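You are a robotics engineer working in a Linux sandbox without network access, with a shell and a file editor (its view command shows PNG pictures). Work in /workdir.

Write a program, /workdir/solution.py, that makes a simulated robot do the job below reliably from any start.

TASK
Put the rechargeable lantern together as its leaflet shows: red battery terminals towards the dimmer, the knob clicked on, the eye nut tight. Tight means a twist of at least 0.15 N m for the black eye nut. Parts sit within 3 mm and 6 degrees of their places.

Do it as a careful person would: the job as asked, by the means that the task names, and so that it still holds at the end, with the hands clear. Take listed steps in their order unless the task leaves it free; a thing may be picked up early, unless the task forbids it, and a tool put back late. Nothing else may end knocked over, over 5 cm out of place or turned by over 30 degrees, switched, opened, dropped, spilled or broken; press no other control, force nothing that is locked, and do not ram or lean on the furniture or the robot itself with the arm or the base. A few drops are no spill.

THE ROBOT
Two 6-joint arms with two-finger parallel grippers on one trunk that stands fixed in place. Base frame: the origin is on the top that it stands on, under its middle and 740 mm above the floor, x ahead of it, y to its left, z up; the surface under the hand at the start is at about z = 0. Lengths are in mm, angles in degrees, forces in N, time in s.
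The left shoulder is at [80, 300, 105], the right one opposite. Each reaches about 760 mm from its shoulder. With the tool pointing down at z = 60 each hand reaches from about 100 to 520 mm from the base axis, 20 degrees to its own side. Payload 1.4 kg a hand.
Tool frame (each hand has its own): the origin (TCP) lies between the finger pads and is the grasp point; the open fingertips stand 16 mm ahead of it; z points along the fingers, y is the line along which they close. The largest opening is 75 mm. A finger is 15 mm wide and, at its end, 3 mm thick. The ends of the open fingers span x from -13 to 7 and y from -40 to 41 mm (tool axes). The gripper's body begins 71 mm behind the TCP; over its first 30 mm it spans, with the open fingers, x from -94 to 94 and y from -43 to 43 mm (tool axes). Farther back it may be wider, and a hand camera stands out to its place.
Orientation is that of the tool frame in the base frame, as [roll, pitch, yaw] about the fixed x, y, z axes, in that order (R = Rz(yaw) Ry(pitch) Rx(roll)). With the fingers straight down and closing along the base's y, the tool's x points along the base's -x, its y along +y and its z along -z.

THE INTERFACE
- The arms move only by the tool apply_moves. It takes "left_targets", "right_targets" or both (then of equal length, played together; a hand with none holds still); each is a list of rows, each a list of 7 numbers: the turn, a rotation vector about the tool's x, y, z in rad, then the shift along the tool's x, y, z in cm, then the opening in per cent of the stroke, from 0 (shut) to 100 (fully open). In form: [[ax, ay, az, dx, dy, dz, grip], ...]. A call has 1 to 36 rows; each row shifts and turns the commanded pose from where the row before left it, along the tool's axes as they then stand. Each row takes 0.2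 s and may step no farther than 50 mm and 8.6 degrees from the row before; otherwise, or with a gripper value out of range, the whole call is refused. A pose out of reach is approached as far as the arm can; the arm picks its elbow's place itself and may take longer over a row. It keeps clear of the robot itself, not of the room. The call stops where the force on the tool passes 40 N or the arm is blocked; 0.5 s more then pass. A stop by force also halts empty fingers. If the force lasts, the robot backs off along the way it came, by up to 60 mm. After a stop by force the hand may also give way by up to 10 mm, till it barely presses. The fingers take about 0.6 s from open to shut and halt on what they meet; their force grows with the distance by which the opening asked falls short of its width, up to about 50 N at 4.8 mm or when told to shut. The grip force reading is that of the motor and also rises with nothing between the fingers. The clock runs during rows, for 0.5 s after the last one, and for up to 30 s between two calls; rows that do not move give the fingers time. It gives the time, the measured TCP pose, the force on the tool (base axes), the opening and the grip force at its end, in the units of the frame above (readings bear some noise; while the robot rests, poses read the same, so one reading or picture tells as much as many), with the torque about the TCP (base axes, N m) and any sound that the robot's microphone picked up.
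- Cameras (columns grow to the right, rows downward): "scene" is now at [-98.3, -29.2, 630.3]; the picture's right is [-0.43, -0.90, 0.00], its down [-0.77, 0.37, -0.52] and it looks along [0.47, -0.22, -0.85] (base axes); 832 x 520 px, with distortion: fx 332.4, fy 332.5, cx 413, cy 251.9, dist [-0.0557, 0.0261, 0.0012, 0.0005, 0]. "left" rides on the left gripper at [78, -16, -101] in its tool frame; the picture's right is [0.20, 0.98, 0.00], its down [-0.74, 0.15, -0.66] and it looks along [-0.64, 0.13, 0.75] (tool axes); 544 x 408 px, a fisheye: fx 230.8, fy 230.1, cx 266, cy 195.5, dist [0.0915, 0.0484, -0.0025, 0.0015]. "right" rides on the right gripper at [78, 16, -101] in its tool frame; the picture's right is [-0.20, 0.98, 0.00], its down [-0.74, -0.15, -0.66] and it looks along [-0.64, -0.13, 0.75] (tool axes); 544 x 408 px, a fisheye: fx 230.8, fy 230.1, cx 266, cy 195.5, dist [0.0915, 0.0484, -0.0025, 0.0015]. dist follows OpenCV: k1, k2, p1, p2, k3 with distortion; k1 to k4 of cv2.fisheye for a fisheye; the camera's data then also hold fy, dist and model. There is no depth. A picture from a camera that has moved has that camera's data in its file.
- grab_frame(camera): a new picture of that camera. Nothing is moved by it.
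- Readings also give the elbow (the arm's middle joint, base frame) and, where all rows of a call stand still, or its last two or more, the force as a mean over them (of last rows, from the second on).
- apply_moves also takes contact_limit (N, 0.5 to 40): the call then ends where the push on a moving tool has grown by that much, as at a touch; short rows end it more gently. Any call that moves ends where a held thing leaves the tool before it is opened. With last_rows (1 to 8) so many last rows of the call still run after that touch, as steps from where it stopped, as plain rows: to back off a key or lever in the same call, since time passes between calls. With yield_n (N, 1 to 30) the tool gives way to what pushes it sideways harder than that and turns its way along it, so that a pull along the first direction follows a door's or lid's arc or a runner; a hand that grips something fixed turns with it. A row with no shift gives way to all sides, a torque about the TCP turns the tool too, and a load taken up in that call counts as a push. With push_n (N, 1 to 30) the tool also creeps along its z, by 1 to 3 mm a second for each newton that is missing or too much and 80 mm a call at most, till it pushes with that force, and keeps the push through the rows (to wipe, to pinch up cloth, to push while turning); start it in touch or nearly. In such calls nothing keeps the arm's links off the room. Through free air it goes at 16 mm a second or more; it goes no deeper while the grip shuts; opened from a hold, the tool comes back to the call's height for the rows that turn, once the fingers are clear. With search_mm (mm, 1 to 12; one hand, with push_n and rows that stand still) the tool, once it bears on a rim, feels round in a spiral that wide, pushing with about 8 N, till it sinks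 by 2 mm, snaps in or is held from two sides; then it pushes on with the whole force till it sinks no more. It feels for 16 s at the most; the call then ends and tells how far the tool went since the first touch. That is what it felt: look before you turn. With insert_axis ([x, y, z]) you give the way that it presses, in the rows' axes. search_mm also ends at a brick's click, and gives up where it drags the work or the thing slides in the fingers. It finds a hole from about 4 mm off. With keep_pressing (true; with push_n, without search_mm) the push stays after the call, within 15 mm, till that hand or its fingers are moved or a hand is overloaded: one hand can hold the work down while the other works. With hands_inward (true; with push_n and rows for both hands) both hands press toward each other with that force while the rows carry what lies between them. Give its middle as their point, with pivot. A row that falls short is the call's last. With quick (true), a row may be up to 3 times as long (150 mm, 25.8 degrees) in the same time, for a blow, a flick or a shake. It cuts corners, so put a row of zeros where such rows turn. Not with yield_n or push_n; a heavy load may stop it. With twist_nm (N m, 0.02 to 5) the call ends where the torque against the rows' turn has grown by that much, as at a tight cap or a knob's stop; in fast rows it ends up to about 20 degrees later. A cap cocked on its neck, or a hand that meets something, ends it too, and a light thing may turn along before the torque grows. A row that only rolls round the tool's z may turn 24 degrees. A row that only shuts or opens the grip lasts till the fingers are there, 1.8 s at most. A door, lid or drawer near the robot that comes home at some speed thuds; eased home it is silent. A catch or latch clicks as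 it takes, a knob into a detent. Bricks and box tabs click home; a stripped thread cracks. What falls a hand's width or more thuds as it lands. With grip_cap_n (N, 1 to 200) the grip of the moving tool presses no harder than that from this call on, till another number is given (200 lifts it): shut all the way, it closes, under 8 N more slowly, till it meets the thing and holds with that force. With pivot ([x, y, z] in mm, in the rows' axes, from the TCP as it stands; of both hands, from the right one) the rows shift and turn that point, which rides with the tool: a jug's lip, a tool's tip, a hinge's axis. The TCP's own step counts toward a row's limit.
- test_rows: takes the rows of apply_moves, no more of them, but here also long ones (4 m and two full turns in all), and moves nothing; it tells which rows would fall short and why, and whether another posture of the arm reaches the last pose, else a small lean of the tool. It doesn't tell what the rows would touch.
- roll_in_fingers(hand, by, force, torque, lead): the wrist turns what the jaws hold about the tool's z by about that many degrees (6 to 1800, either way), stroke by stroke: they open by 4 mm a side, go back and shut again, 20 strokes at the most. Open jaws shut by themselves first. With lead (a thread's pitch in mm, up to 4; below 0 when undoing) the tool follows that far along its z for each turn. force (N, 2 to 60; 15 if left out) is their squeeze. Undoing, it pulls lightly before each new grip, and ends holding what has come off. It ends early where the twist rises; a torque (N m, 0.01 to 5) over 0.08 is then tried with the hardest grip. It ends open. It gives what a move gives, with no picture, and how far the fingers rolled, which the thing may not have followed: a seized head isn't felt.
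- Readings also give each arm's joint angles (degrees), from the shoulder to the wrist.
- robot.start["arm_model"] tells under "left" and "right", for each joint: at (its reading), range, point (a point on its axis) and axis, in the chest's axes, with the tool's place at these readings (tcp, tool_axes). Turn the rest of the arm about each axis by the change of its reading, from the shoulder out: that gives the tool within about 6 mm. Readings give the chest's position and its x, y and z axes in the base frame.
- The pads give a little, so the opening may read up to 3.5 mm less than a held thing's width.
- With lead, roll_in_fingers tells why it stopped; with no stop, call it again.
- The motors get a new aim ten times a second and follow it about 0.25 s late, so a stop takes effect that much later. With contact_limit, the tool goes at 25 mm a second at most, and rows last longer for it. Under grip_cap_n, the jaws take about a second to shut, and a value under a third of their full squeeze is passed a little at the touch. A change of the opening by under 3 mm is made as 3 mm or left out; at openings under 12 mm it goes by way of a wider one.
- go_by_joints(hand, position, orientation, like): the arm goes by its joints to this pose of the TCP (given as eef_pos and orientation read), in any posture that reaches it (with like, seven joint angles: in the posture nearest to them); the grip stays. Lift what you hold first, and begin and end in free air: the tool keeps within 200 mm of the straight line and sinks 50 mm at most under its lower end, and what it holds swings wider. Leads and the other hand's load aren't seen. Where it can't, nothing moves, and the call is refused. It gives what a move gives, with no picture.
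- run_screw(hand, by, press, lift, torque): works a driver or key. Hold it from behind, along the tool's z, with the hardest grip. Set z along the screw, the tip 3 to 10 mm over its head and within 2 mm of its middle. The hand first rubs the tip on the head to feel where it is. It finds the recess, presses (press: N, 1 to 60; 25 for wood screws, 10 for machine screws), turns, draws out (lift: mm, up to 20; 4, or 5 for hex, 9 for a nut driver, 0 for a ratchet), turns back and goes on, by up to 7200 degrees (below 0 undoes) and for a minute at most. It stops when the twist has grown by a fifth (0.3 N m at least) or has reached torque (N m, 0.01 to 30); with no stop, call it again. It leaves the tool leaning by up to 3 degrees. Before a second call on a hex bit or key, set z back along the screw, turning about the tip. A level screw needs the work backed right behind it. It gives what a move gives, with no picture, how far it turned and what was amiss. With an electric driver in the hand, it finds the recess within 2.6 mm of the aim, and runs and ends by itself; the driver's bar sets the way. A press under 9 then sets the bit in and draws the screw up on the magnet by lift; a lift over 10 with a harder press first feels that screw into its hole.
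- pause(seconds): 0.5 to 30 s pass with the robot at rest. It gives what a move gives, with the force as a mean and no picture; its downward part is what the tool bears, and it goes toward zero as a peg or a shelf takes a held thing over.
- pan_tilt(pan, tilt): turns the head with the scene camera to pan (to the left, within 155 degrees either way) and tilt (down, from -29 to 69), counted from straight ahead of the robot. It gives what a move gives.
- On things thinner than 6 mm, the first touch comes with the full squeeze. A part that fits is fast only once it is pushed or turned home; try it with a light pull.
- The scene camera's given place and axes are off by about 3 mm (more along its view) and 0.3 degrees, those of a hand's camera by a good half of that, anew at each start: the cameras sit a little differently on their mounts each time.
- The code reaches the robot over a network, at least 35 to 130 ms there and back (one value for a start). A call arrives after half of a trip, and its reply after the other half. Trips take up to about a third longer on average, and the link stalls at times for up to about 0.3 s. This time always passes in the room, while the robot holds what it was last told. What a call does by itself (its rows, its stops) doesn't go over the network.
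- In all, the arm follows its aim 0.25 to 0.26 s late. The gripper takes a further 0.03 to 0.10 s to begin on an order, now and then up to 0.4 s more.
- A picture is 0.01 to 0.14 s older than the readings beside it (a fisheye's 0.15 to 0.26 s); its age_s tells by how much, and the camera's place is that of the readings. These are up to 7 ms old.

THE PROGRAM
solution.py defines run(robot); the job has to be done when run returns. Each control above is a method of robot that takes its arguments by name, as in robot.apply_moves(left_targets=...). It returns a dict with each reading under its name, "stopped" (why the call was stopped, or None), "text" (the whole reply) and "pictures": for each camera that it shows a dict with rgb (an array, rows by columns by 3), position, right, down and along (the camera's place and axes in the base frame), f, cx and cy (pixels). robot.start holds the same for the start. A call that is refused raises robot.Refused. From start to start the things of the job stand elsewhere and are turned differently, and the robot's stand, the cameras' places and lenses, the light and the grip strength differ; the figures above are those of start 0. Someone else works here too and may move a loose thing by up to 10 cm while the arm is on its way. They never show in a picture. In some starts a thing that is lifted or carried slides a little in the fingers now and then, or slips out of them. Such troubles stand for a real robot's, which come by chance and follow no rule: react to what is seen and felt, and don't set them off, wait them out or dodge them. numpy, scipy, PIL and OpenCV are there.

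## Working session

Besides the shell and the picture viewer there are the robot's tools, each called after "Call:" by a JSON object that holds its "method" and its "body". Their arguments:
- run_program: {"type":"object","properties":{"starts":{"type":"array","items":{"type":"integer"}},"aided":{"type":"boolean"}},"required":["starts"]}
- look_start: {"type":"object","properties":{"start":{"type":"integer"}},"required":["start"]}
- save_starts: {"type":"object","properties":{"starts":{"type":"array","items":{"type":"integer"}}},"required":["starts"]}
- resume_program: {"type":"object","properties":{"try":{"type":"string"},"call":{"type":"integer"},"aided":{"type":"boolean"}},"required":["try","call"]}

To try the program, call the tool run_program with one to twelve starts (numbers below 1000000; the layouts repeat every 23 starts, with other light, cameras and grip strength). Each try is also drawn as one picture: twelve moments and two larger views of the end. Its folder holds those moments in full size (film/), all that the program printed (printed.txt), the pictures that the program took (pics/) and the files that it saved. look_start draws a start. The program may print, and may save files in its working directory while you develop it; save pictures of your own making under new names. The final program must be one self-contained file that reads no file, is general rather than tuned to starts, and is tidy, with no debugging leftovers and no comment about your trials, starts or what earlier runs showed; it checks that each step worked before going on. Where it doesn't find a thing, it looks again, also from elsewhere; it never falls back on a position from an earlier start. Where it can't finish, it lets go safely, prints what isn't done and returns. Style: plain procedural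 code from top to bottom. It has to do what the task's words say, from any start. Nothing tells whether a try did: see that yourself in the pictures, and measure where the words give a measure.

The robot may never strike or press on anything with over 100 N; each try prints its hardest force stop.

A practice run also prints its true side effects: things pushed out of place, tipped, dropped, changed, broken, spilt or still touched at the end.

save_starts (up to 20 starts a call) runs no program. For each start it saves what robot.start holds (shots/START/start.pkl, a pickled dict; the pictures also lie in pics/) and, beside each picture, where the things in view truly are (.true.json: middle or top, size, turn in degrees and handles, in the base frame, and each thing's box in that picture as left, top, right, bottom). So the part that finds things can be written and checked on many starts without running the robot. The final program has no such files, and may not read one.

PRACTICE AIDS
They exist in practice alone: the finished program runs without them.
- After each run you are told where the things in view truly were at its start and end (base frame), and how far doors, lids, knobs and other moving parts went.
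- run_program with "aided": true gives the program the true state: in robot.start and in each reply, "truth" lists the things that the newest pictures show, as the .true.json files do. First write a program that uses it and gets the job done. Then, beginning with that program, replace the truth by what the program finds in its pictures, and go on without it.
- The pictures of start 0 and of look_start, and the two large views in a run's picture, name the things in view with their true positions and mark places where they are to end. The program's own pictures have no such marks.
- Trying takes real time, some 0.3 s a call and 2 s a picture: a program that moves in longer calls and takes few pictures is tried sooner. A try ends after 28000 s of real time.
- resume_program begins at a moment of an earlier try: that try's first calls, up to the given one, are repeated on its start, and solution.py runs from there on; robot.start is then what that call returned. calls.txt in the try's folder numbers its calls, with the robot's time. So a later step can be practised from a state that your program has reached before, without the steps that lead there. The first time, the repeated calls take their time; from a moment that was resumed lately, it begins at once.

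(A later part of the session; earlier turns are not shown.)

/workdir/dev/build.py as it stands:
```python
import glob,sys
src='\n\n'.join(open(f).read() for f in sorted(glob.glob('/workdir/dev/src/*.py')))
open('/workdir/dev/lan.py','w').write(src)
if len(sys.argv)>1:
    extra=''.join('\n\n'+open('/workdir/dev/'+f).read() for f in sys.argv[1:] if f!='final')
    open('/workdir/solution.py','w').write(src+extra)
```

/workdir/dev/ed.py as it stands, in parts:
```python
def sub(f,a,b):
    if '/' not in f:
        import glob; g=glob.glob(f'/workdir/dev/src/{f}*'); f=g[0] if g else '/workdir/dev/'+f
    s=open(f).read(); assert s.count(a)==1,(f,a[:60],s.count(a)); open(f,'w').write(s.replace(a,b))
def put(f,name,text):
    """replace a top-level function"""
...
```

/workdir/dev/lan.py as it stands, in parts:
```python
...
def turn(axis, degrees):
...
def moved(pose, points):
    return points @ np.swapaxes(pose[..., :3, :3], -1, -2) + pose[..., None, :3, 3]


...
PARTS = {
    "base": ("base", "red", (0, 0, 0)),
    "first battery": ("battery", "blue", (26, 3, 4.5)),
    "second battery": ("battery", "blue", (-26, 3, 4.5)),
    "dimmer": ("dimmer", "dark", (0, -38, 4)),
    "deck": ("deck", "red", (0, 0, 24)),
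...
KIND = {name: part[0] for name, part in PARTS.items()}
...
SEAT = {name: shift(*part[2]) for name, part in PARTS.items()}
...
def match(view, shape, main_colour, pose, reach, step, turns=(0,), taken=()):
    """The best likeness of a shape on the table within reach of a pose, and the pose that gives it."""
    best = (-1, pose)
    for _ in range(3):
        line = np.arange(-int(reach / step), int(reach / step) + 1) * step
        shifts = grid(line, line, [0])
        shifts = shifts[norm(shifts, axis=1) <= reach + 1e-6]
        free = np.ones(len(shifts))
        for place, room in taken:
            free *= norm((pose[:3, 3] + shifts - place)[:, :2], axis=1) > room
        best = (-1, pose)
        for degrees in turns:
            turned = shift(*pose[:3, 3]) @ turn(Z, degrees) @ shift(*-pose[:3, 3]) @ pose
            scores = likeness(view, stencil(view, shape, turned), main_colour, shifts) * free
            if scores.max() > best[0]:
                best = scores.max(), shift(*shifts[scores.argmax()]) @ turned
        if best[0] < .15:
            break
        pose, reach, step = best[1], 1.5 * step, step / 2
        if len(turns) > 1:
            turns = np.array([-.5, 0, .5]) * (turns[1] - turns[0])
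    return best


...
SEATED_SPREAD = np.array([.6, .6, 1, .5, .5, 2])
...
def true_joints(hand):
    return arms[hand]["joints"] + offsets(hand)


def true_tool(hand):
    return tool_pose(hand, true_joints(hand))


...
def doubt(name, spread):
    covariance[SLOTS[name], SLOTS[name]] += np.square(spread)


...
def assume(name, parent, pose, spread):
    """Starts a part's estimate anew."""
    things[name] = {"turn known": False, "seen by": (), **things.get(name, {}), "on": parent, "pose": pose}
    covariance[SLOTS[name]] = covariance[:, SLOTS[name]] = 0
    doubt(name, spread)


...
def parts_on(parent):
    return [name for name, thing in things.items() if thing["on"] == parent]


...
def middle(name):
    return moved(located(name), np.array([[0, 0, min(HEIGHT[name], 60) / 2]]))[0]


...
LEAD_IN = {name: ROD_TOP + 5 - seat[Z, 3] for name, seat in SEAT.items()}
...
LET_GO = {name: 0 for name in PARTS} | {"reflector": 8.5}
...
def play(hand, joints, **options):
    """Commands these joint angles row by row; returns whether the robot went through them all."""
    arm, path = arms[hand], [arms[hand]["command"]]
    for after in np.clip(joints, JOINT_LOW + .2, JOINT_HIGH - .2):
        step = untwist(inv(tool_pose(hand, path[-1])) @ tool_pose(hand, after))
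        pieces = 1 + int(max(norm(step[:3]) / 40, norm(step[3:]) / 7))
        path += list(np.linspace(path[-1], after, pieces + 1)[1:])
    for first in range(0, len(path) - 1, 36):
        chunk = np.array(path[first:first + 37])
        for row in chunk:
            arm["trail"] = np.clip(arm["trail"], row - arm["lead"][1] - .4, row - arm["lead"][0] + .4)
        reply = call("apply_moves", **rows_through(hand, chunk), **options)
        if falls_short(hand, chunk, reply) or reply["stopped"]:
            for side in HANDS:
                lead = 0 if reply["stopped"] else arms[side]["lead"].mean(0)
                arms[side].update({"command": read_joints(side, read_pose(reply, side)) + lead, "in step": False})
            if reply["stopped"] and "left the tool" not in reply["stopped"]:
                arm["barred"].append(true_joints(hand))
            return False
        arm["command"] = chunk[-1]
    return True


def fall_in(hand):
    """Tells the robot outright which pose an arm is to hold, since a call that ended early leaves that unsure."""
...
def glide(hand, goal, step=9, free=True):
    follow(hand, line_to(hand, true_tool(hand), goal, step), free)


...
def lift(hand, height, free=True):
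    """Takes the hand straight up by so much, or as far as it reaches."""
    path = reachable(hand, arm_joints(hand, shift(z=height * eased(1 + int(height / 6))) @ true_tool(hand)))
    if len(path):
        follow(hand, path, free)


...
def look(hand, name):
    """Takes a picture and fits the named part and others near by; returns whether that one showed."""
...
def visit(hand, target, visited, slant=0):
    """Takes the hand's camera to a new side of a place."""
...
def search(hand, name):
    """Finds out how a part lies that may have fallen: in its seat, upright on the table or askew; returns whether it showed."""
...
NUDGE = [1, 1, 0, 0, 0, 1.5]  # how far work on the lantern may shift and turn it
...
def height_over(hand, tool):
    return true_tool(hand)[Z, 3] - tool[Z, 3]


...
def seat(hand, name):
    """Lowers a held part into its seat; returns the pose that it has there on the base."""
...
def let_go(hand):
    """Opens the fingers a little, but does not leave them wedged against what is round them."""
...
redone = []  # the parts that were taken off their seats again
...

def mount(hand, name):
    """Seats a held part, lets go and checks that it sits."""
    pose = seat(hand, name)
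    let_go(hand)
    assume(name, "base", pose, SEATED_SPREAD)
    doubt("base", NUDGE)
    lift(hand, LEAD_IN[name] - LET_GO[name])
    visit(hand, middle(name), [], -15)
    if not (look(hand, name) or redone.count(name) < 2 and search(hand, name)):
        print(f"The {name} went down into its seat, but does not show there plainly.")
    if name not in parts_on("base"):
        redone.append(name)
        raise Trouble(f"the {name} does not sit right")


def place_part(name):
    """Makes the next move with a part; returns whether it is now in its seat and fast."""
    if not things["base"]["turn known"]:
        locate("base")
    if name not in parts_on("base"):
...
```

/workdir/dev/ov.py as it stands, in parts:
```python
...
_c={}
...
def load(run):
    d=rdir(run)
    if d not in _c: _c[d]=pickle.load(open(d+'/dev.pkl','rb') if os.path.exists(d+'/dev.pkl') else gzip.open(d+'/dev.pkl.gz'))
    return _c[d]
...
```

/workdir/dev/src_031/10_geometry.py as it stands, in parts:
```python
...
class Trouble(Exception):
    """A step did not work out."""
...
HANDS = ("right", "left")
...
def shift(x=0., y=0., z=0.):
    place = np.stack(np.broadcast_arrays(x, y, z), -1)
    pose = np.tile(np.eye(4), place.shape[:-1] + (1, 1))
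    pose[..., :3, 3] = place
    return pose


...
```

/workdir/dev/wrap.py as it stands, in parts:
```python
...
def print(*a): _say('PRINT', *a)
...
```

```bash
cd /workdir/dev; cat > e.py <<'E'
from ed import *
sub('70','''            if reply["stopped"] and "left the tool" not in reply["stopped"]:
                arm["barred"].append(true_joints(hand))
''','''            if not reply["stopped"]:
                fall_in(hand)
            elif "left the tool" not in reply["stopped"]:
                arm["barred"].append(true_joints(hand))
''')
sub('85','''        for _ in range(3):
            if height_over(hand, tool) < LET_GO[name] - 1:
                glide(hand, shift(z=LET_GO[name]) @ tool, free=False)
''','''        for more in (0, 2, 4, 6):
            if height_over(hand, tool) < LET_GO[name] - 1:
                glide(hand, shift(z=LET_GO[name] + more) @ tool, free=False)
''')
put('90','mount','''def mount(hand, name):
    """Seats a held part and lets go."""
    pose = seat(hand, name)
    let_go(hand)
    assume(name, "base", pose, SEATED_SPREAD)
    doubt("base", NUDGE)
    lift(hand, LEAD_IN[name] - LET_GO[name])


def check_seat(name):
    """Looks whether a part sits right, with the hand that is next to it."""
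    hand = min(HANDS, key=lambda hand: norm(true_tool(hand)[:3, 3] - middle(name)))
    visit(hand, middle(name), [], -15)
    if not (look(hand, name) or redone.count(name) < 2 and search(hand, name)):
        print(f"The {name} went down into its seat, but does not show there plainly.")
    if name not in parts_on("base"):
        redone.append(name)
        raise Trouble(f"the {name} does not sit right")
''')
sub('90','''        mount(hand, name)
    if name == "knob"''','''        mount(hand, name)
    check_seat(name)
    if name == "knob"''')
E
python3 e.py; python3 build.py; python3 chk.py; cat src/55_survey.py; cat src/10_geometry.py
```

```text
unused: ['run']
lines 2474 long []
# ---------------------------------------------------------------- the head camera's survey

CELL = 5.
CELLS = grid(np.arange(-1100, 1100, CELL), np.arange(-1100, 1100, CELL), [0])
USUAL_LIKENESS = {"base": .8, "battery": .62, "dimmer": .62, "deck": .9, "knob": .8,
                  "reflector": .85, "column": .65, "globe": .8, "hood": .95, "nut": .75}

mistakes = []  # (kind, pose) where a closer look did not find what the head camera saw


def cover(view, corners, grow=0):
    """Marks the part of a picture that these points span as hidden."""
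    local = moved(inv(view["pose"]), corners)
    if (local[:, Z] > 20).sum() > 2:
        hull = cv2.convexHull(np.int32(pixels(view, local[local[:, Z] > 20]).clip(-3000, 3000)))
        cv2.fillConvexPoly(view["clear"], hull, 0)
        cv2.polylines(view["clear"], [hull], True, 0, 1 + grow)


def scene_view(picture):
    """A head camera's picture with its colour classes, and where the robot does not hide the table."""
    view = {**picture, **colour_classes("scene", picture["rgb"]), "camera": "scene", "pose": camera_pose(picture)}
    view["clear"] = np.ones(view["rgb"].shape[:2], np.float32)
    ball = grid(*[[-1, -.4, .4, 1]] * 3)
    ball /= norm(ball, axis=1, keepdims=True)
    for hand in HANDS:
        centres, radii, _ = body_balls(hand, true_joints(hand), arms[hand]["gap"])
        radii = radii + np.where(np.arange(len(radii)) < ARM_BALLS, 2, 10)
        for index, (centre, radius) in enumerate(zip(centres, radii)):
            before = centres[index - 1] if 0 < index < ARM_BALLS else centre if index else shoulder(hand) - [0, 0, 70]
            cover(view, np.r_[centre + radius * ball, before + radius * ball])
        cover(view, grid([20, 100], SIDE[hand] * np.array([-404, -196]), [0, 22]))
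    cover(view, np.r_[62 * ball, 52 * ball + [0, 0, 90]])
    cover(view, np.r_[26 * ball + [0, 0, 105], 26 * ball + [-130, 0, 500]])
    return view


def table_map(views):
    """For each cell of the table's plane, the most that it looked like table, or -1 if it did not show."""
    best = np.full(len(CELLS), -1.)
    for view in views:
        local = moved(inv(view["pose"]), CELLS)
        uv = pixels(view, local)
        shown = (sample(view["clear"], uv) > .9) & (local[:, Z] > 100)
        best = np.maximum(best, np.where(shown, sample(view["table"], uv), -1))
    return best.reshape(-1, int(len(CELLS) ** .5))


def blobs(mask, least):
    count, labels, stats, _ = cv2.connectedComponentsWithStats(np.uint8(mask))
    return [np.argwhere(labels == index) for index in range(1, count) if stats[index, cv2.CC_STAT_AREA] >= least]


def find_leaflets(seen, table):
    """The notches that the leaflets' front edges cut into the bare table."""
    front, board, ends = strips = np.zeros((3, 101, 9), np.float32)
    front[9:-9, :3], board[9:-9, 4:7], ends[:8, 4:6], ends[-8:, 4:6] = 1, -1, 1, 1
    evidence = np.float32(np.where(seen < 0, 0, 2 * seen - 1))
    scores, places, turns = [], [], []
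    for degrees in np.arange(-24, 24.1, 1):
        points = moved(table @ turn(Z, degrees), CELLS)
        aligned = sample(evidence, ((points - CELLS[0]) / CELL)[:, 1::-1]).reshape(seen.shape)
        fits = np.array([cv2.filter2D(aligned, -1, strip / abs(strip).sum()).ravel() for strip in strips])
        keep = np.flatnonzero((fits[0] > .3) & (fits[1] > .5) & (fits[2] > .1))
        keep = keep[table_margin(points[keep]) > 110]
        scores, places, turns = scores + list([2, 2, 1] @ fits[:, keep]), places + list(points[keep]), turns + [degrees] * len(keep)
    leaflets = []
    for index in np.argsort(scores)[::-1]:
        if all(norm(places[index] - pose[:3, 3]) > 480 for pose in leaflets):
            leaflets.append(shift(*places[index]) @ turn(Z, heading(table) + turns[index]) @ shift(y=91))
    return leaflets


def find_room(views):
    """The table, the leaflets that stand along one of its long sides, and the wall behind them."""
    seen = room["seen"] = np.maximum(room.get("seen", -1), table_map(views))
    patches = blobs(cv2.morphologyEx(np.uint8(seen > .9), cv2.MORPH_OPEN, np.ones((3, 3))), 500)
    if not patches:
        raise Trouble("the table does not show")
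    centre, size, angle = cv2.minAreaRect(np.float32(np.concatenate(patches) * CELL + CELLS[0, :2]))
    table = shift(*centre) @ turn(Z, angle + 90 * (size[1] > size[0]))
    if table[X, Y] < 0:
        table = table @ turn(Z, 180)
    half = np.array([max(size), min(size)]) / 2
    room.update(table=table, half=half)
    leaflets = find_leaflets(seen, table)
    fixed = [solid(*(table @ shift(y=half[Y] + 500))[:2, 3], 2000, heading(table), 3000, 500)]
    for pose in leaflets:
        fixed.append(solid(*(pose @ shift(y=-31))[:2, 3], 142, heading(pose), 218, 70, rise=2))
        fixed.append(solid(*(pose @ shift(y=70))[:2, 3], 270, heading(pose), 215, 32))
    room.update(leaflets=leaflets, fixed=fixed)
    for view in views:
        for pose in leaflets:
            cover(view, moved(pose, SHAPES["leaflet"][0].reshape(-1, 3)), 3)


def seeds(view, name):
    """Places on the table where the picture has a patch of a part's colour."""
    height = min(HEIGHT[name], 50) / 2
    size = max(1.2, min(RADIUS[name], 25) * view["f"] / 1700)
    strength = cv2.GaussianBlur(view[MAIN_COLOUR[name]] * view["clear"], (0, 0), size)
    if RADIUS[name] < 30:
        strength = strength - cv2.GaussianBlur(view[MAIN_COLOUR[name]], (0, 0), 4 * size)
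    peaks = np.argwhere((strength > .2) & (strength >= cv2.dilate(strength, np.ones((int(4 * size) | 1,) * 2))))
    directions = rays(view, peaks[:, ::-1].astype(float)) @ view["pose"][:3, :3].T
    places = view["pose"][:3, 3] + directions * (height - view["pose"][Z, 3]) / np.minimum(directions[:, Z:], -.01)
    reach = np.min([norm(places - shoulder(hand), axis=1) for hand in HANDS], 0)
    kept = []
    for index in np.argsort(-strength[tuple(peaks.T)]):
        place = places[index] * [1, 1, 0]
        free = distance(place, room["fixed"]) > 0 and distance(place, ROBOT_SOLIDS) > -14
        if free and reach[index] < 800 and table_margin(place[None])[0] > 0:
            if all(norm(place - other) > max(20, .7 * RADIUS[name]) for other in kept):
                kept.append(place)
    return kept[:12]


def roughness(view, pose):
    """How uneven the red of a large disc is: the base has ribs, the deck is smooth."""
    ring = moved(pose @ turn(Z, np.arange(0, 360, 6)), np.array([(r, 0, 20) for r in range(18, 48, 4)]))
    uv = pixels(view, moved(inv(view["pose"]), ring))
    red, clear = sample(view["image"], uv)[..., 0], sample(view["clear"], uv) > .5
    both = clear & np.roll(clear, 2, 0)
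    return np.median(abs(red - np.roll(red, 2, 0))[both] / (red[both] + 5)) if both.sum() > 20 else .07


def candidates(view, names):
    """Rows of (likeness, kind, pose) for all that may be one of these parts."""
    found = []
    for kind, name in {KIND[name]: name for name in sorted(names, key=fallen.__contains__)}.items():
        for place in seeds(view, name):
            turns = {"battery": np.arange(0, 360, 30), "dimmer": np.arange(0, 180, 30)}.get(kind, (0,))
            reach, step = 10 + .6 * max(RADIUS[name], HEIGHT[name] / 4), 2 + RADIUS[name] / 12
            for rest in rests(name) if name in fallen else [np.eye(4)]:
                score, pose = match(view, posed(rest, SHAPES[kind]), MAIN_COLOUR[name], shift(*place), reach, step, turns)
                if kind in ("base", "deck"):
                    ribbed = ramp(roughness(view, pose), .03, .06)
                    score *= .5 + .5 * (ribbed if kind == "base" else 1 - ribbed)
                if score > .2:
                    found.append((score, kind, pose @ rest))
                turns = np.arange(0, 360, 40)
    return found


def choose_parts(found, names):
    """Gives each of these parts the likeliest candidate that no other part has; returns those left without."""
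    sure = [pose[:2, 3] for score, kind, pose in found if score > .6 and kind in ("base", "battery", "deck", "knob")]
    centre = np.median(sure + [located(name)[:2, 3] for name in parts_on(None) if name not in names] or [[300, 0]], 0)
    rated = [(score / USUAL_LIKENESS[kind] * ramp(norm(pose[:2, 3] - centre), 900, 480), kind, pose) for score, kind, pose in found]
    missing = list(names)
    for name in names:
        things.pop(name, None)
    for score, kind, pose in sorted(rated, key=lambda find: -find[0]):
        name = next((name for name in missing if KIND[name] == kind), None)
        if name and score > .62:
            taken = [(located(part), .8 * (RADIUS[part] + RADIUS[name])) for part in parts_on(None)]
            taken += [(place, 25) for wrong, place in mistakes if wrong == kind]
            if all(norm((pose - place)[:2, 3]) > space for place, space in taken):
                assume_on_table(name, pose, 5, 10 if name in BOXY else 1)
                missing.remove(name)
    return missing


def find_clutter(views):
    """Whatever else stands on the table, taken to be about as high as it is long."""
    views = [{**view, "clear": view["clear"].copy()} for view in views]
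    for view in views:
        for name in parts_on(None):
            cover(view, moved(located(name), whole_shape(name)[0].reshape(-1, 3)), 10)
    seen = table_map(views)
    room["clutter"] = []
    for cells in blobs((seen >= 0) & (seen < .3) & (table_margin(CELLS) > 15).reshape(seen.shape), 8):
        centre, size, angle = cv2.minAreaRect(np.float32(cells * CELL + CELLS[0, :2]))
        if min(size) > 8:
            room["clutter"].append(solid(*centre, np.clip(max(size), 30, 280), angle, size[0] / 2, size[1] / 2, 4))
"""Puts the rechargeable lantern together in the order of its leaflet.

The head camera finds the parts.  The hand cameras then fit each part's shape to its picture, which also
calibrates the arms.  Every part is picked, measured in the fingers, felt into its seat and checked there.
Lengths are in mm and angles in degrees; a pose is a 4 x 4 matrix in the base frame.
"""
import contextlib
import functools
import re

import cv2
import numpy as np
from numpy.linalg import inv, norm
from scipy.linalg import block_diag
from scipy.ndimage import gaussian_filter1d, minimum_filter
from scipy.spatial.transform import Rotation


class Trouble(Exception):
    """A step did not work out."""


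class Stuck(Exception):
    """The job cannot be finished."""


# ---------------------------------------------------------------- poses and arms

X, Y, Z = 0, 1, 2
HANDS = ("right", "left")
SIDE = {"right": 1, "left": -1}
JOINT_LOW = np.array([-148., -88, 24, -88, 2, -118])
JOINT_HIGH = np.array([173., 118, 175, 88, 178, 118])

dice = np.random.default_rng(1)
arms = {hand: {"errors": np.zeros(21)} for hand in HANDS}  # later also its joints, finger gap, camera mount and command


def shift(x=0., y=0., z=0.):
    place = np.stack(np.broadcast_arrays(x, y, z), -1)
    pose = np.tile(np.eye(4), place.shape[:-1] + (1, 1))
    pose[..., :3, 3] = place
    return pose


def turn(axis, degrees):
    angle = np.radians(degrees)
    pose = np.tile(np.eye(4), np.shape(angle) + (1, 1))
    i, j = (axis + 1) % 3, (axis + 2) % 3
    pose[..., i, i] = pose[..., j, j] = np.cos(angle)
    pose[..., j, i], pose[..., i, j] = np.sin(angle), -np.sin(angle)
    return pose


def twist(six):
    """The pose made of a shift and a rotation vector."""
    six = np.asarray(six, float)
    pose = shift(six[..., 0], six[..., 1], six[..., 2])
    turns = Rotation.from_rotvec(six[..., 3:].reshape(-1, 3), degrees=True).as_matrix()
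    pose[..., :3, :3] = turns.reshape(six.shape[:-1] + (3, 3))
    return pose


def untwist(pose):
    turns = Rotation.from_matrix(pose[..., :3, :3].reshape(-1, 3, 3)).as_rotvec(degrees=True)
    return np.concatenate([pose[..., :3, 3], turns.reshape(pose.shape[:-2] + (3,))], -1)


def moved(pose, points):
    return points @ np.swapaxes(pose[..., :3, :3], -1, -2) + pose[..., None, :3, 3]


def grid(*axes):
    return np.stack(np.meshgrid(*axes, indexing="ij"), -1).reshape(-1, len(axes))


def ramp(value, zero, one):
    return np.clip((value - zero) / (one - zero), 0, 1)


def heading(pose):
    return np.degrees(np.arctan2(pose[1, 0], pose[0, 0]))


def footing(hand):
    """How far an arm as a whole stands from where its readings have it."""
    return arms[hand]["errors"][18:]


def shoulder(hand):
    return footing(hand) + [60, -300 * SIDE[hand], 105]


def link_poses(hand, joints):
    """The frames of upper arm, forearm, wrist and tool."""
    q, side = np.moveaxis(joints, -1, 0), SIDE[hand]
    upper = shift(*shoulder(hand)) @ turn(Z, side * q[0]) @ shift(x=20) @ turn(Y, q[1])
    fore = upper @ shift(z=264) @ turn(Y, q[2])
    wrist = fore @ shift(-60, 0, 245) @ turn(Y, q[3])
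    tool = wrist @ shift(z=74) @ turn(X, side * (q[4] - 90)) @ turn(Z, side * q[5]) @ shift(44, 0, 166.3)
    return upper, fore, wrist, tool


def tool_pose(hand, joints):
    return link_poses(hand, joints)[-1]


def arm_joints(hand, tool):
    """The joint angles that give these tool poses; beyond reach the elbow comes out below its range."""
    side = SIDE[hand]
    wrist = (tool @ shift(-44, 0, -166.3))[..., :3, 3] - shoulder(hand)
    swing = np.degrees(np.arctan2(wrist[..., 1], wrist[..., 0]))
    local = turn(Z, -swing) @ tool
    pitch = (np.arctan2(local[..., 0, 2], local[..., 2, 2]) + .6) % (2 * np.pi) - .6
    out = norm(wrist[..., :2], axis=-1) - 20 - 74 * np.sin(pitch)
    up = wrist[..., 2] - 74 * np.cos(pitch)
    fore = np.hypot(60, 245)
    bend = np.arccos(np.clip((out ** 2 + up ** 2 - 264 ** 2 - fore ** 2) / (2 * 264 * fore), -1, 1))
    lean = np.degrees(np.arctan2(out, up) - np.arctan2(fore * np.sin(bend), 264 + fore * np.cos(bend)))
    elbow = np.degrees(bend + np.arctan2(60, 245))
    sway = np.degrees(np.arcsin(-local[..., 1, 2].clip(-1, 1)))
    roll = np.degrees(np.arctan2(local[..., 1, 0], local[..., 1, 1]))
    return np.stack([side * swing, lean, elbow, np.degrees(pitch) - lean - elbow, 90 + side * sway, side * roll], -1)


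def joint_room(joints):
    """How far a posture is from the joints' limits, and from having the wrist over the shoulder."""
    lean, elbow, pitch = np.moveaxis(np.radians(np.cumsum(joints[..., 1:4], -1)), -1, 0)
    out = 20 + 264 * np.sin(lean) + 245 * np.sin(elbow) - 60 * np.cos(elbow) + 74 * np.sin(pitch)
    return np.minimum(np.minimum(joints - JOINT_LOW, JOINT_HIGH - joints).min(-1), (out - 70) / 4)


def pointing_down(yaw, tilt):
    """The tool with its camera towards yaw; a tilt above 0 raises the camera's side."""
    return turn(Z, np.add(yaw, 180)) @ turn(Y, np.add(tilt, 180))
```

```bash
cd /workdir/dev; cat > e2.py <<'E'
from ov import *
import ov,re
for d in sorted(glob.glob('/workdir/runs/031_*')):
    ns=[(int(m[1]),m[2]) for m in re.finditer(r'\[ *(\d+)\] +turn_nut\((\w+)',open(d+'/log.txt').read())]
    h=ns[-1][1]; out=[]; B=None; y0=None
    for n,k,kw,c in load(d)['calls']:
        t=c.get('truth')
        if t: B=([x for x in t if 'lantern base' in x['name']] or [B])[0]
        if ns[-3][0]-3<=n<=ns[-1][0]+2 and t and h+'_eef_pos' in c:
            P=[x for x in t if 'eye nut' in x['name']]
            if not P: continue
            if y0 is None: y0=P[0]['yaw']-B['yaw']; b0=B['yaw']
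            if c[h+'_finger_gap']<30: out.append(f"{-((P[0]['yaw']-B['yaw']-y0+330)%360-330):.0f}/{B['yaw']-b0:.0f}:{c[h+'_torque'][2]:.2f}")
            elif out[-1]!='|': out.append('|')
    print(d[-3:],*out); ov._c.clear()
E
python3 e2.py
```

```text
161 -0/0:0.06 15/0:0.11 30/0:0.08 45/0:0.14 45/0:-0.02 | 45/0:0.05 59/0:0.18 73/0:0.18 83/-1:0.34 83/-1:-0.03 | 83/-1:-0.03 88/-2:0.46 88/-2:0.04 |
162 -0/0:0.07 15/0:0.09 30/0:0.07 45/0:0.11 45/0:0.03 | 45/0:0.00 59/0:0.14 74/0:0.32 74/0:-0.03 | 74/0:-0.06 84/-1:0.36 84/-1:0.01 |
163 -0/0:0.07 15/0:0.10 30/0:0.06 45/0:0.07 45/0:-0.02 | 45/0:-0.04 58/0:0.12 73/0:0.27 81/0:0.19 81/0:0.04 | 81/0:0.00 93/0:0.41 93/0:0.02 |
164 -0/0:-0.04 13/0:0.21 24/0:0.32 24/0:-0.03 | 24/0:-0.01 34/0:0.25 35/0:0.26 35/0:-0.06 | 35/0:-0.05 39/0:0.47 39/0:-0.04 |
165 -0/0:0.06 16/0:0.09 30/0:0.09 45/0:0.10 45/0:-0.04 | 45/0:-0.02 58/0:0.20 73/0:0.26 72/-1:-0.03 | 73/0:0.00 84/0:0.43 84/0:-0.05 |
172 -0/0:0.06 15/0:0.05 30/0:0.07 45/0:0.10 45/0:-0.05 | 45/0:0.00 59/0:0.15 73/0:0.24 73/0:-0.01 | 73/0:0.03 86/-1:0.29 86/-1:0.02 |
173 -0/0:0.07 15/0:0.07 31/0:0.08 45/0:0.12 45/0:0.01 | 45/0:0.01 60/0:0.23 74/0:0.40 74/0:0.02 | 74/0:0.01 79/-1:0.34 79/-1:-0.01 |
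176 -0/0:0.11 16/0:0.07 29/-1:0.19 44/-1:0.32 44/-1:0.02 | 44/-1:0.02 52/-1:0.29 56/-1:0.34 56/-1:0.02 | 56/-1:0.01 56/-1:0.34 56/-1:0.01 |
177 -0/0:0.08 15/0:0.10 31/0:0.05 46/0:0.08 46/0:-0.02 | 46/0:0.03 60/0:0.05 74/0:0.22 88/-1:0.34 88/-1:-0.05 | 89/0:0.00 92/-1:0.45 92/-1:0.01 |
179 -0/0:0.10 15/0:0.10 30/0:0.05 45/0:0.12 45/0:-0.05 | 45/0:0.00 59/0:0.26 73/0:0.33 73/0:0.07 | 73/0:-0.02 81/-1:0.46 81/-1:0.06 |
180 -0/0:0.09 16/0:0.05 30/0:0.10 45/0:0.11 45/0:-0.03 | 46/0:0.04 59/0:0.16 70/0:0.26 70/0:0.03 | 69/0:-0.01 82/0:0.39 82/0:0.00 |
181 -0/0:0.05 15/0:0.07 30/0:0.07 45/0:0.08 45/0:-0.04 | 45/0:0.03 59/0:0.16 73/0:0.33 72/-1:0.04 | 72/-1:-0.02 72/-1:0.32 72/-1:-0.03 |
```

```bash
cd /workdir/dev; python3 build.py wrap.py; cp -r src src_032; cat > mis <<'E'
#!/bin/bash
# mis RUN: mishaps and true seat errors of each try
for d in /workdir/runs/$(printf %03d $1)_*; do echo "== ${d##*/} layout $(( ${d##*start} % 23 ))"; grep -E "PRINT|!!|Error" $d/log.txt | grep -v "snap\|The lantern is tog\|again: the .* hand was stopped" | cut -c1-${W:-150} | head -${N:-14}; done
python3 /workdir/dev/fin.py $1
E
chmod +x mis; cat > fin.py <<'E'
from ov import *
import ov
KN=dict(battery='battery', dimmer='switch', deck='deck', knob='knob', reflector='reflector', column='column', globe='globe', hood='hood', nut='eye nut')
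CZ=dict(battery=21.5,dimmer=31,deck=41.5,knob=56,reflector=53.5,column=91,globe=89,hood=138.5,nut=167)
for d in sorted(glob.glob(f'/workdir/runs/{int(sys.argv[1]):03d}_*')):
    last={}
    for n,k,kw,c in load(d)['calls']:
        t=c.get('truth') or []
        B=[x for x in t if 'lantern base' in x['name']]
        if not B: continue
        F=inv(shift(*B[0]['centre'][:2])@turn(Z,B[0]['yaw']))
        for name in list(PARTS)[1:]:
            for x in t:
                if KN[KIND[name]] in x['name']:
                    e=moved(F,np.array([x['centre']]))[0]-[*SEAT[name][:2,3],CZ[KIND[name]]]
                    if KIND[name]=='battery' and norm(e)>20: continue
                    y=(x['yaw']-B[0]['yaw']+180)%360-180
                    y={'battery':y,'deck':y,'dimmer':(y+90)%180-90}.get(KIND[name],0)
                    last[name]=norm(e),max(abs(y),x['tilt'])
    print(d[-12:],'seen',len(last),'worst mm %.1f deg %.0f'%tuple(np.max(list(last.values()),0)),{k:np.round(v,1) for k,v in last.items() if v[0]>2.3 or v[1]>3.5}); ov._c.clear()
E
python3 fin.py 31
```

```text
031_start161 seen 10 worst mm 2.3 deg 1 {}
031_start162 seen 10 worst mm 1.5 deg 1 {}
031_start163 seen 10 worst mm 1.5 deg 2 {}
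031_start164 seen 10 worst mm 1.5 deg 1 {}
031_start165 seen 10 worst mm 1.5 deg 0 {}
031_start172 seen 10 worst mm 1.1 deg 1 {}
031_start173 seen 10 worst mm 1.5 deg 2 {}
031_start176 seen 10 worst mm 1.3 deg 1 {}
031_start177 seen 10 worst mm 1.1 deg 1 {}
031_start179 seen 10 worst mm 2.0 deg 1 {}
031_start180 seen 10 worst mm 1.5 deg 2 {}
031_start181 seen 10 worst mm 1.1 deg 1 {}
```

Call:
{"method": "run_program", "body": {"starts": [189,190,191,192,193,194,197,198,201,205,206,203], "aided": true}}

```text
start 189: the program ran to its end; ended at 1086 s after 619 calls; force stops 0; side effects: none; picture: runs/032_start189/film.png
truly, at the start (base frame, mm): lantern base middle [330.0, -45.0, 79.0], turned 57.0 degrees; blue battery middle [-71.0, 125.0, 17.0], turned 152.0 degrees; blue battery middle [289.0, -152.0, 17.0], turned -173.0 degrees; dimmer switch middle [148.0, 156.0, 27.0], turned 150.0 degrees; lantern deck middle [158.0, -15.0, 18.0], turned -21.0 degrees; reflector ring middle [464.0, -67.0, 7.0], turned 5.0 degrees; lamp column middle [391.0, -125.0, 32.0], turned 67.0 degrees; clear globe middle [505.0, -217.0, 42.0], turned 90.0 degrees; lantern hood middle [245.0, -245.0, 14.0], turned 54.0 degrees; yellow dimmer knob middle [0.0, 108.0, 8.0], turned -112.0 degrees; black eye nut middle [370.0, -414.0, 15.0], turned -112.0 degrees; lantern leaflet middle [458.0, 133.0, 133.0], turned -51.0 degrees
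truly, at the end (base frame, mm): lantern base middle [330.0, -46.0, 79.0], turned 58.0 degrees; dimmer switch middle [362.0, -65.0, 31.0], turned -122.0 degrees; lantern deck middle [331.0, -46.0, 42.0], turned 58.0 degrees; reflector ring middle [464.0, -67.0, 7.0], turned 5.0 degrees; lamp column middle [391.0, -125.0, 32.0], turned 67.0 degrees; clear globe middle [505.0, -217.0, 42.0], turned 90.0 degrees; lantern hood middle [245.0, -245.0, 14.0], turned 54.0 degrees; yellow dimmer knob middle [362.0, -65.0, 56.0], turned -172.0 degrees; clamp disc middle [-460.0, 505.0, 5.0], turned -35.0 degrees; scrap tray middle [-488.0, 360.0, 12.0], turned -35.0 degrees
placed 5 cpu 61 real 1204

start 190: the program ran to its end; ended at 1842 s after 1195 calls; force stops 0; side effects: none; picture: runs/032_start190/film.png
truly, at the start (base frame, mm): lantern base middle [327.0, -456.0, 79.0], turned 155.0 degrees; blue battery middle [199.0, -185.0, 17.0], turned 73.0 degrees; blue battery middle [133.0, -96.0, 17.0], turned 92.0 degrees; dimmer switch middle [438.0, -414.0, 27.0], turned 4.0 degrees; lantern deck middle [298.0, -24.0, 18.0], turned 86.0 degrees; reflector ring middle [210.0, -619.0, 7.0], turned -16.0 degrees; lamp column middle [285.0, -700.0, 32.0], turned -89.0 degrees; clear globe middle [537.0, -626.0, 42.0], turned 20.0 degrees; lantern hood middle [143.0, -413.0, 14.0], turned 33.0 degrees; yellow dimmer knob middle [355.0, -315.0, 8.0], turned -9.0 degrees; black eye nut middle [449.0, -664.0, 15.0], turned -137.0 degrees
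truly, at the end (base frame, mm): lantern deck middle [325.0, -457.0, 42.0], turned 154.0 degrees; new transformer middle [-25.0, 642.0, 14.0], turned -8.0 degrees; burnt transformer middle [104.0, 673.0, 14.0], turned -58.0 degrees; clamp disc middle [134.0, 568.0, 5.0], turned -78.0 degrees; scrap tray middle [14.0, 481.0, 12.0], turned -78.0 degrees; amplifier chassis middle [-50.0, 856.0, 27.0], turned -78.0 degrees
placed 10 cpu 107 real 3517

start 191: the program ran to its end; ended at 1727 s after 1042 calls; force stops 0; side effects: none; picture: runs/032_start191/film.png
truly, at the start (base frame, mm): lantern base middle [428.0, -73.0, 79.0], turned -86.0 degrees; blue battery middle [423.0, 208.0, 17.0], turned -106.0 degrees; blue battery middle [274.0, 182.0, 17.0], turned -8.0 degrees; dimmer switch middle [438.0, 448.0, 27.0], turned -171.0 degrees; lantern deck middle [416.0, 335.0, 18.0], turned 114.0 degrees; reflector ring middle [443.0, 78.0, 7.0], turned -110.0 degrees; lamp column middle [232.0, -153.0, 32.0], turned 105.0 degrees; clear globe middle [311.0, -167.0, 42.0], turned 93.0 degrees; lantern hood middle [134.0, 177.0, 14.0], turned 39.0 degrees; black eye nut middle [141.0, -61.0, 15.0], turned 155.0 degrees; lantern leaflet middle [619.0, 135.0, 133.0], turned -90.0 degrees
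truly, at the end (base frame, mm): lantern base middle [427.0, -79.0, 79.0], turned -87.0 degrees; lantern deck middle [427.0, -79.0, 42.0], turned -89.0 degrees; reflector ring middle [428.0, -79.0, 53.0], turned -76.0 degrees; lamp column middle [428.0, -79.0, 91.0], turned 145.0 degrees; clear globe middle [428.0, -79.0, 89.0], turned 173.0 degrees; lantern hood middle [428.0, -79.0, 138.0], turned 42.0 degrees; yellow dimmer knob middle [389.0, -81.0, 56.0], turned -169.0 degrees; black eye nut middle [427.0, -79.0, 167.0], turned -49.0 degrees; light bulb middle [90.0, -692.0, -73.0], turned 120.0 degrees
placed 10 cpu 60 real 3336

start 192: the program ran to its end; ended at 1428 s after 918 calls; force stops 0; side effects: none; picture: runs/032_start192/film.png
truly, at the start (base frame, mm): lantern base middle [269.0, -378.0, 79.0], turned 165.0 degrees; blue battery middle [159.0, -311.0, 17.0], turned -166.0 degrees; blue battery middle [225.0, -44.0, 17.0], turned 81.0 degrees; dimmer switch middle [365.0, 1.0, 27.0], turned 99.0 degrees; lantern deck middle [315.0, -197.0, 18.0], turned 159.0 degrees; reflector ring middle [406.0, -379.0, 7.0], turned -157.0 degrees; lamp column middle [431.0, -655.0, 32.0], turned -22.0 degrees; clear globe middle [319.0, -750.0, 42.0], turned -128.0 degrees; lantern hood middle [302.0, -641.0, 14.0], turned 134.0 degrees; yellow dimmer knob middle [150.0, -239.0, 8.0], turned 157.0 degrees; black eye nut middle [172.0, -576.0, 15.0], turned -162.0 degrees; lantern leaflet middle [553.0, -330.0, 133.0], turned -86.0 degrees; clamp disc middle [250.0, 565.0, 5.0], turned -85.0 degrees; scrap tray middle [120.0, 494.0, 12.0], turned -85.0 degrees; burnt transformer middle [235.0, 673.0, 14.0], turned -65.0 degrees
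truly, at the end (base frame, mm): dimmer switch middle [333.0, -427.0, 31.0], turned -23.0 degrees; new transformer middle [103.0, 659.0, 14.0], turned -15.0 degrees; scrap tray middle [120.0, 494.0, 12.0], turned -85.0 degrees; burnt transformer middle [235.0, 673.0, 14.0], turned -65.0 degrees; clamp disc middle [250.0, 565.0, 5.0], turned -85.0 degrees; amplifier chassis middle [106.0, 874.0, 27.0], turned -85.0 degrees
placed 10 cpu 92 real 3166

start 193: the program ran to its end; ended at 1328 s after 803 calls; force stops 0; side effects: none; picture: runs/032_start193/film.png
truly, at the start (base frame, mm): lantern base middle [404.0, -128.0, 79.0], turned -108.0 degrees; blue battery middle [84.0, -151.0, 17.0], turned -67.0 degrees; blue battery middle [268.0, -279.0, 17.0], turned -123.0 degrees; dimmer switch middle [332.0, 147.0, 27.0], turned -118.0 degrees; lantern deck middle [210.0, -14.0, 18.0], turned -69.0 degrees; reflector ring middle [202.0, -231.0, 7.0], turned -172.0 degrees; lamp column middle [543.0, -254.0, 32.0], turned 45.0 degrees; clear globe middle [601.0, -438.0, 42.0], turned -66.0 degrees; lantern hood middle [478.0, -326.0, 14.0], turned -3.0 degrees; yellow dimmer knob middle [126.0, -68.0, 8.0], turned -146.0 degrees; black eye nut middle [328.0, -259.0, 15.0], turned 43.0 degrees; lantern leaflet middle [610.0, -23.0, 133.0], turned -47.0 degrees
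truly, at the end (base frame, mm): lantern base middle [363.0, -399.0, 79.0], turned -110.0 degrees; dimmer switch middle [327.0, -386.0, 31.0], turned -110.0 degrees; lantern deck middle [363.0, -400.0, 42.0], turned -112.0 degrees; reflector ring middle [364.0, -401.0, 54.0], turned 53.0 degrees; yellow dimmer knob middle [327.0, -386.0, 56.0], turned 114.0 degrees; black eye nut middle [363.0, -399.0, 167.0], turned -110.0 degrees; clamp disc middle [-194.0, 546.0, 5.0], turned -49.0 degrees; burnt transformer middle [-271.0, 623.0, 14.0], turned -29.0 degrees; scrap tray middle [-255.0, 411.0, 12.0], turned -49.0 degrees; new transformer middle [-368.0, 533.0, 14.0], turned 21.0 degrees; amplifier chassis middle [-495.0, 707.0, 27.0], turned -49.0 degrees
placed 10 cpu 49 real 3098

start 194: the program ran to its end; ended at 1676 s after 949 calls; force stops 0; side effects: none; picture: runs/032_start194/film.png
truly, at the start (base frame, mm): lantern base middle [189.0, -180.0, 79.0], turned 17.0 degrees; blue battery middle [45.0, 160.0, 17.0], turned 7.0 degrees; blue battery middle [251.0, -33.0, 17.0], turned -44.0 degrees; dimmer switch middle [80.0, -129.0, 27.0], turned 100.0 degrees; lantern deck middle [126.0, 57.0, 18.0], turned -122.0 degrees; reflector ring middle [428.0, -103.0, 7.0], turned 102.0 degrees; lamp column middle [493.0, -417.0, 32.0], turned 28.0 degrees; clear globe middle [466.0, -296.0, 42.0], turned -149.0 degrees; lantern hood middle [287.0, -292.0, 14.0], turned 164.0 degrees; yellow dimmer knob middle [142.0, 240.0, 8.0], turned 68.0 degrees; black eye nut middle [441.0, -374.0, 15.0], turned 58.0 degrees; lantern leaflet middle [469.0, 101.0, 133.0], turned -45.0 degrees
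truly, at the end (base frame, mm): lantern base middle [318.0, -162.0, 79.0], turned 20.0 degrees; dimmer switch middle [331.0, -197.0, 31.0], turned -160.0 degrees; lantern deck middle [318.0, -162.0, 42.0], turned 20.0 degrees; reflector ring middle [317.0, -161.0, 53.0], turned -35.0 degrees; lamp column middle [318.0, -161.0, 91.0], turned 55.0 degrees; clear globe middle [317.0, -162.0, 89.0], turned -67.0 degrees; lantern hood middle [317.0, -162.0, 138.0], turned 117.0 degrees; yellow dimmer knob middle [331.0, -197.0, 56.0], turned -172.0 degrees; black eye nut middle [318.0, -162.0, 167.0], turned -25.0 degrees; clamp disc middle [-380.0, 572.0, 5.0], turned -43.0 degrees; scrap tray middle [-428.0, 432.0, 12.0], turned -43.0 degrees; burnt transformer middle [-464.0, 642.0, 14.0], turned -23.0 degrees
placed 10 cpu 77 real 3264

start 197: the program ran to its end; ended at 1633 s after 1044 calls; force stops 0; side effects: none; picture: runs/032_start197/film.png
truly, at the start (base frame, mm): lantern base middle [308.0, -117.0, 79.0], turned -50.0 degrees; blue battery middle [509.0, -160.0, 17.0], turned 95.0 degrees; blue battery middle [80.0, -137.0, 17.0], turned 151.0 degrees; dimmer switch middle [350.0, 17.0, 27.0], turned -122.0 degrees; lantern deck middle [182.0, 12.0, 18.0], turned 61.0 degrees; reflector ring middle [424.0, -368.0, 7.0], turned 136.0 degrees; lamp column middle [387.0, -42.0, 32.0], turned 162.0 degrees; clear globe middle [370.0, -259.0, 42.0], turned 135.0 degrees; lantern hood middle [614.0, -300.0, 14.0], turned -12.0 degrees; yellow dimmer knob middle [187.0, 181.0, 8.0], turned 96.0 degrees; black eye nut middle [500.0, -310.0, 15.0], turned -139.0 degrees; lantern leaflet middle [534.0, 71.0, 133.0], turned -50.0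 degrees
truly, at the end (base frame, mm): lantern base middle [341.0, -142.0, 79.0], turned -31.0 degrees; dimmer switch middle [322.0, -174.0, 31.0], turned -31.0 degrees; lantern deck middle [342.0, -142.0, 42.0], turned -32.0 degrees; reflector ring middle [342.0, -142.0, 54.0], turned 174.0 degrees; lamp column middle [340.0, -142.0, 91.0], turned -148.0 degrees; clear globe middle [342.0, -142.0, 89.0], turned -139.0 degrees; lantern hood middle [342.0, -142.0, 138.0], turned -13.0 degrees; yellow dimmer knob middle [322.0, -174.0, 56.0], turned 39.0 degrees; black eye nut middle [341.0, -142.0, 167.0], turned 39.0 degrees; clamp disc middle [-245.0, 633.0, 5.0], turned -50.0 degrees; burnt transformer middle [-319.0, 713.0, 14.0], turned -30.0 degrees; scrap tray middle [-310.0, 500.0, 12.0], turned -50.0 degrees
placed 10 cpu 54 real 3284

start 198: the program ran to its end; ended at 1426 s after 861 calls; force stops 0; side effects: none; picture: runs/032_start198/film.png
truly, at the start (base frame, mm): lantern base middle [189.0, -111.0, 79.0], turned 130.0 degrees; blue battery middle [405.0, -238.0, 17.0], turned 25.0 degrees; blue battery middle [241.0, -244.0, 17.0], turned 80.0 degrees; dimmer switch middle [378.0, -37.0, 27.0], turned -88.0 degrees; lantern deck middle [196.0, 74.0, 18.0], turned 39.0 degrees; reflector ring middle [453.0, -375.0, 7.0], turned -153.0 degrees; lamp column middle [595.0, -363.0, 32.0], turned -102.0 degrees; clear globe middle [491.0, -217.0, 42.0], turned 48.0 degrees; lantern hood middle [345.0, -160.0, 14.0], turned 105.0 degrees; yellow dimmer knob middle [331.0, 86.0, 8.0], turned -136.0 degrees; black eye nut middle [540.0, -302.0, 15.0], turned 65.0 degrees; lantern leaflet middle [576.0, 66.0, 133.0],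 turned -53.0 degrees
truly, at the end (base frame, mm): lantern base middle [236.0, -54.0, 79.0], turned 130.0 degrees; lantern deck middle [236.0, -53.0, 42.0], turned 127.0 degrees; reflector ring middle [237.0, -53.0, 54.0], turned 158.0 degrees; lamp column middle [237.0, -53.0, 91.0], turned 27.0 degrees; clear globe middle [237.0, -54.0, 89.0], turned 67.0 degrees; lantern hood middle [237.0, -54.0, 138.0], turned -166.0 degrees; yellow dimmer knob middle [266.0, -29.0, 56.0], turned 34.0 degrees; black eye nut middle [236.0, -54.0, 167.0], turned -96.0 degrees; clamp disc middle [-133.0, 617.0, 5.0], turned -52.0 degrees; burnt transformer middle [-205.0, 699.0, 14.0], turned -32.0 degrees; scrap tray middle [-202.0, 486.0, 12.0], turned -52.0 degrees; new transformer middle [-308.0, 614.0, 14.0], turned 18.0 degrees
placed 10 cpu 57 real 3032

start 201: the program ran to its end; ended at 1348 s after 875 calls; force stops 0; side effects: none; picture: runs/032_start201/film.png
truly, at the start (base frame, mm): lantern base middle [422.0, -151.0, 79.0], turned -51.0 degrees; blue battery middle [293.0, -319.0, 17.0], turned -61.0 degrees; blue battery middle [410.0, -320.0, 17.0], turned 111.0 degrees; dimmer switch middle [295.0, -211.0, 27.0], turned -11.0 degrees; lantern deck middle [286.0, -37.0, 18.0], turned 7.0 degrees; reflector ring middle [192.0, -196.0, 7.0], turned 50.0 degrees; lamp column middle [579.0, -329.0, 32.0], turned -85.0 degrees; clear globe middle [394.0, -421.0, 42.0], turned -71.0 degrees; lantern hood middle [559.0, -246.0, 14.0], turned 48.0 degrees; yellow dimmer knob middle [291.0, -268.0, 8.0], turned 96.0 degrees; black eye nut middle [476.0, -418.0, 15.0], turned 112.0 degrees; lantern leaflet middle [640.0, -37.0, 133.0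], turned -57.0 degrees
truly, at the end (base frame, mm): clamp disc middle [-46.0, 627.0, 5.0], turned -58.0 degrees; burnt transformer middle [-110.0, 717.0, 14.0], turned -38.0 degrees; scrap tray middle [-129.0, 505.0, 12.0], turned -58.0 degrees; new transformer middle [-221.0, 643.0, 14.0], turned 12.0 degrees; amplifier chassis middle [-317.0, 835.0, 27.0], turned -58.0 degrees
placed 10 cpu 86 real 2930

start 205: the program ran to its end; ended at 1402 s after 839 calls; force stops 0; side effects: none; picture: runs/032_start205/film.png
truly, at the start (base frame, mm): lantern base middle [301.0, -168.0, 79.0], turned 26.0 degrees; blue battery middle [475.0, -160.0, 17.0], turned 41.0 degrees; blue battery middle [343.0, 5.0, 17.0], turned -23.0 degrees; dimmer switch middle [147.0, -166.0, 27.0], turned -84.0 degrees; lantern deck middle [160.0, 57.0, 18.0], turned 114.0 degrees; reflector ring middle [223.0, -325.0, 7.0], turned -12.0 degrees; lamp column middle [399.0, -359.0, 32.0], turned -51.0 degrees; clear globe middle [375.0, -436.0, 42.0], turned 116.0 degrees; lantern hood middle [489.0, -304.0, 14.0], turned -44.0 degrees; yellow dimmer knob middle [223.0, 152.0, 8.0], turned 83.0 degrees; black eye nut middle [396.0, -120.0, 15.0], turned 15.0 degrees; lantern leaflet middle [540.0, -3.0, 133.0], turned -56.0 degrees
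truly, at the end (base frame, mm): lantern base middle [300.0, -170.0, 79.0], turned 23.0 degrees; dimmer switch middle [314.0, -205.0, 31.0], turned -157.0 degrees; lantern deck middle [299.0, -170.0, 42.0], turned 22.0 degrees; reflector ring middle [299.0, -170.0, 54.0], turned -98.0 degrees; lamp column middle [299.0, -170.0, 91.0], turned 41.0 degrees; clear globe middle [299.0, -170.0, 89.0], turned -151.0 degrees; lantern hood middle [299.0, -169.0, 138.0], turned -33.0 degrees; yellow dimmer knob middle [314.0, -205.0, 56.0], turned -164.0 degrees; black eye nut middle [300.0, -170.0, 167.0], turned 71.0 degrees; clamp disc middle [-207.0, 643.0, 5.0], turned -54.0 degrees; burnt transformer middle [-276.0, 729.0, 14.0], turned -34.0 degrees; scrap tray middle [-282.0, 516.0, 12.0], turned -54.0 degrees
placed 10 cpu 63 real 2970

start 206: the program ran to its end; ended at 1158 s after 473 calls; force stops 0; side effects: none; picture: runs/032_start206/film.png
truly, at the start (base frame, mm): lantern base middle [381.0, -125.0, 79.0], turned -141.0 degrees; blue battery middle [218.0, -205.0, 17.0], turned 121.0 degrees; blue battery middle [239.0, -71.0, 17.0], turned 4.0 degrees; dimmer switch middle [251.0, 133.0, 27.0], turned -85.0 degrees; lantern deck middle [324.0, 20.0, 18.0], turned 39.0 degrees; reflector ring middle [595.0, -380.0, 7.0], turned 96.0 degrees; lamp column middle [526.0, -450.0, 32.0], turned 26.0 degrees; clear globe middle [518.0, -333.0, 42.0], turned 173.0 degrees; lantern hood middle [224.0, -307.0, 14.0], turned -127.0 degrees; yellow dimmer knob middle [262.0, -176.0, 8.0], turned 127.0 degrees; black eye nut middle [334.0, -297.0, 15.0], turned 9.0 degrees; lantern leaflet middle [573.0, 5.0, 133.0], turned -57.0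 degrees
truly, at the end (base frame, mm): lantern base middle [381.0, -125.0, 79.0], turned -138.0 degrees; blue battery middle [364.0, -145.0, 22.0], turned -138.0 degrees; blue battery middle [403.0, -111.0, 21.0], turned -138.0 degrees; dimmer switch middle [172.0, 19.0, 27.0], turned -178.0 degrees; lantern deck middle [324.0, 20.0, 18.0], turned 39.0 degrees; clear globe middle [518.0, -333.0, 42.0], turned 173.0 degrees; lantern hood middle [224.0, -307.0, 14.0], turned -127.0 degrees; yellow dimmer knob middle [262.0, -176.0, 8.0], turned 127.0 degrees; black eye nut middle [334.0, -297.0, 15.0], turned 9.0 degrees; clamp disc middle [-128.0, 661.0, 5.0], turned -57.0 degrees; burnt transformer middle [-192.0, 749.0, 14.0], turned -37.0 degrees; scrap tray middle [-210.0, 537.0, 12.0], turned -57.0 degrees; new transformer middle [-302.0, 675.0, 14.0], turned 13.0 degrees
placed 2 cpu 80 real 1101

start 203: the program ran to its end; ended at 1975 s after 1235 calls; force stops 0; side effects: none; picture: runs/032_start203/film.png
truly, at the start (base frame, mm): lantern base middle [231.0, -74.0, 79.0], turned 91.0 degrees; blue battery middle [498.0, 130.0, 17.0], turned -113.0 degrees; blue battery middle [368.0, 632.0, 17.0], turned -77.0 degrees; dimmer switch middle [415.0, 562.0, 27.0], turned 113.0 degrees; lantern deck middle [318.0, 426.0, 18.0], turned -71.0 degrees; reflector ring middle [227.0, 247.0, 7.0], turned -134.0 degrees; lamp column middle [380.0, 279.0, 32.0], turned 16.0 degrees; clear globe middle [470.0, -89.0, 42.0], turned 174.0 degrees; lantern hood middle [202.0, 140.0, 14.0], turned -172.0 degrees; yellow dimmer knob middle [264.0, 302.0, 8.0], turned -7.0 degrees; black eye nut middle [406.0, 217.0, 15.0], turned -177.0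 degrees; light bulb middle [115.0, -578.0, -73.0], turned 118.0 degrees
truly, at the end (base frame, mm): lantern base middle [227.0, -72.0, 79.0], turned 88.0 degrees; lantern deck middle [227.0, -73.0, 41.0], turned 89.0 degrees; reflector ring middle [227.0, -73.0, 53.0], turned 144.0 degrees; lamp column middle [226.0, -72.0, 91.0], turned 54.0 degrees; clear globe middle [227.0, -73.0, 89.0], turned 175.0 degrees; lantern hood middle [227.0, -73.0, 138.0], turned -114.0 degrees; yellow dimmer knob middle [265.0, -74.0, 56.0], turned 112.0 degrees; black eye nut middle [227.0, -72.0, 167.0], turned -6.0 degrees; light bulb middle [115.0, -578.0, -73.0], turned 118.0 degrees
placed 10 cpu 96 real 3620
```

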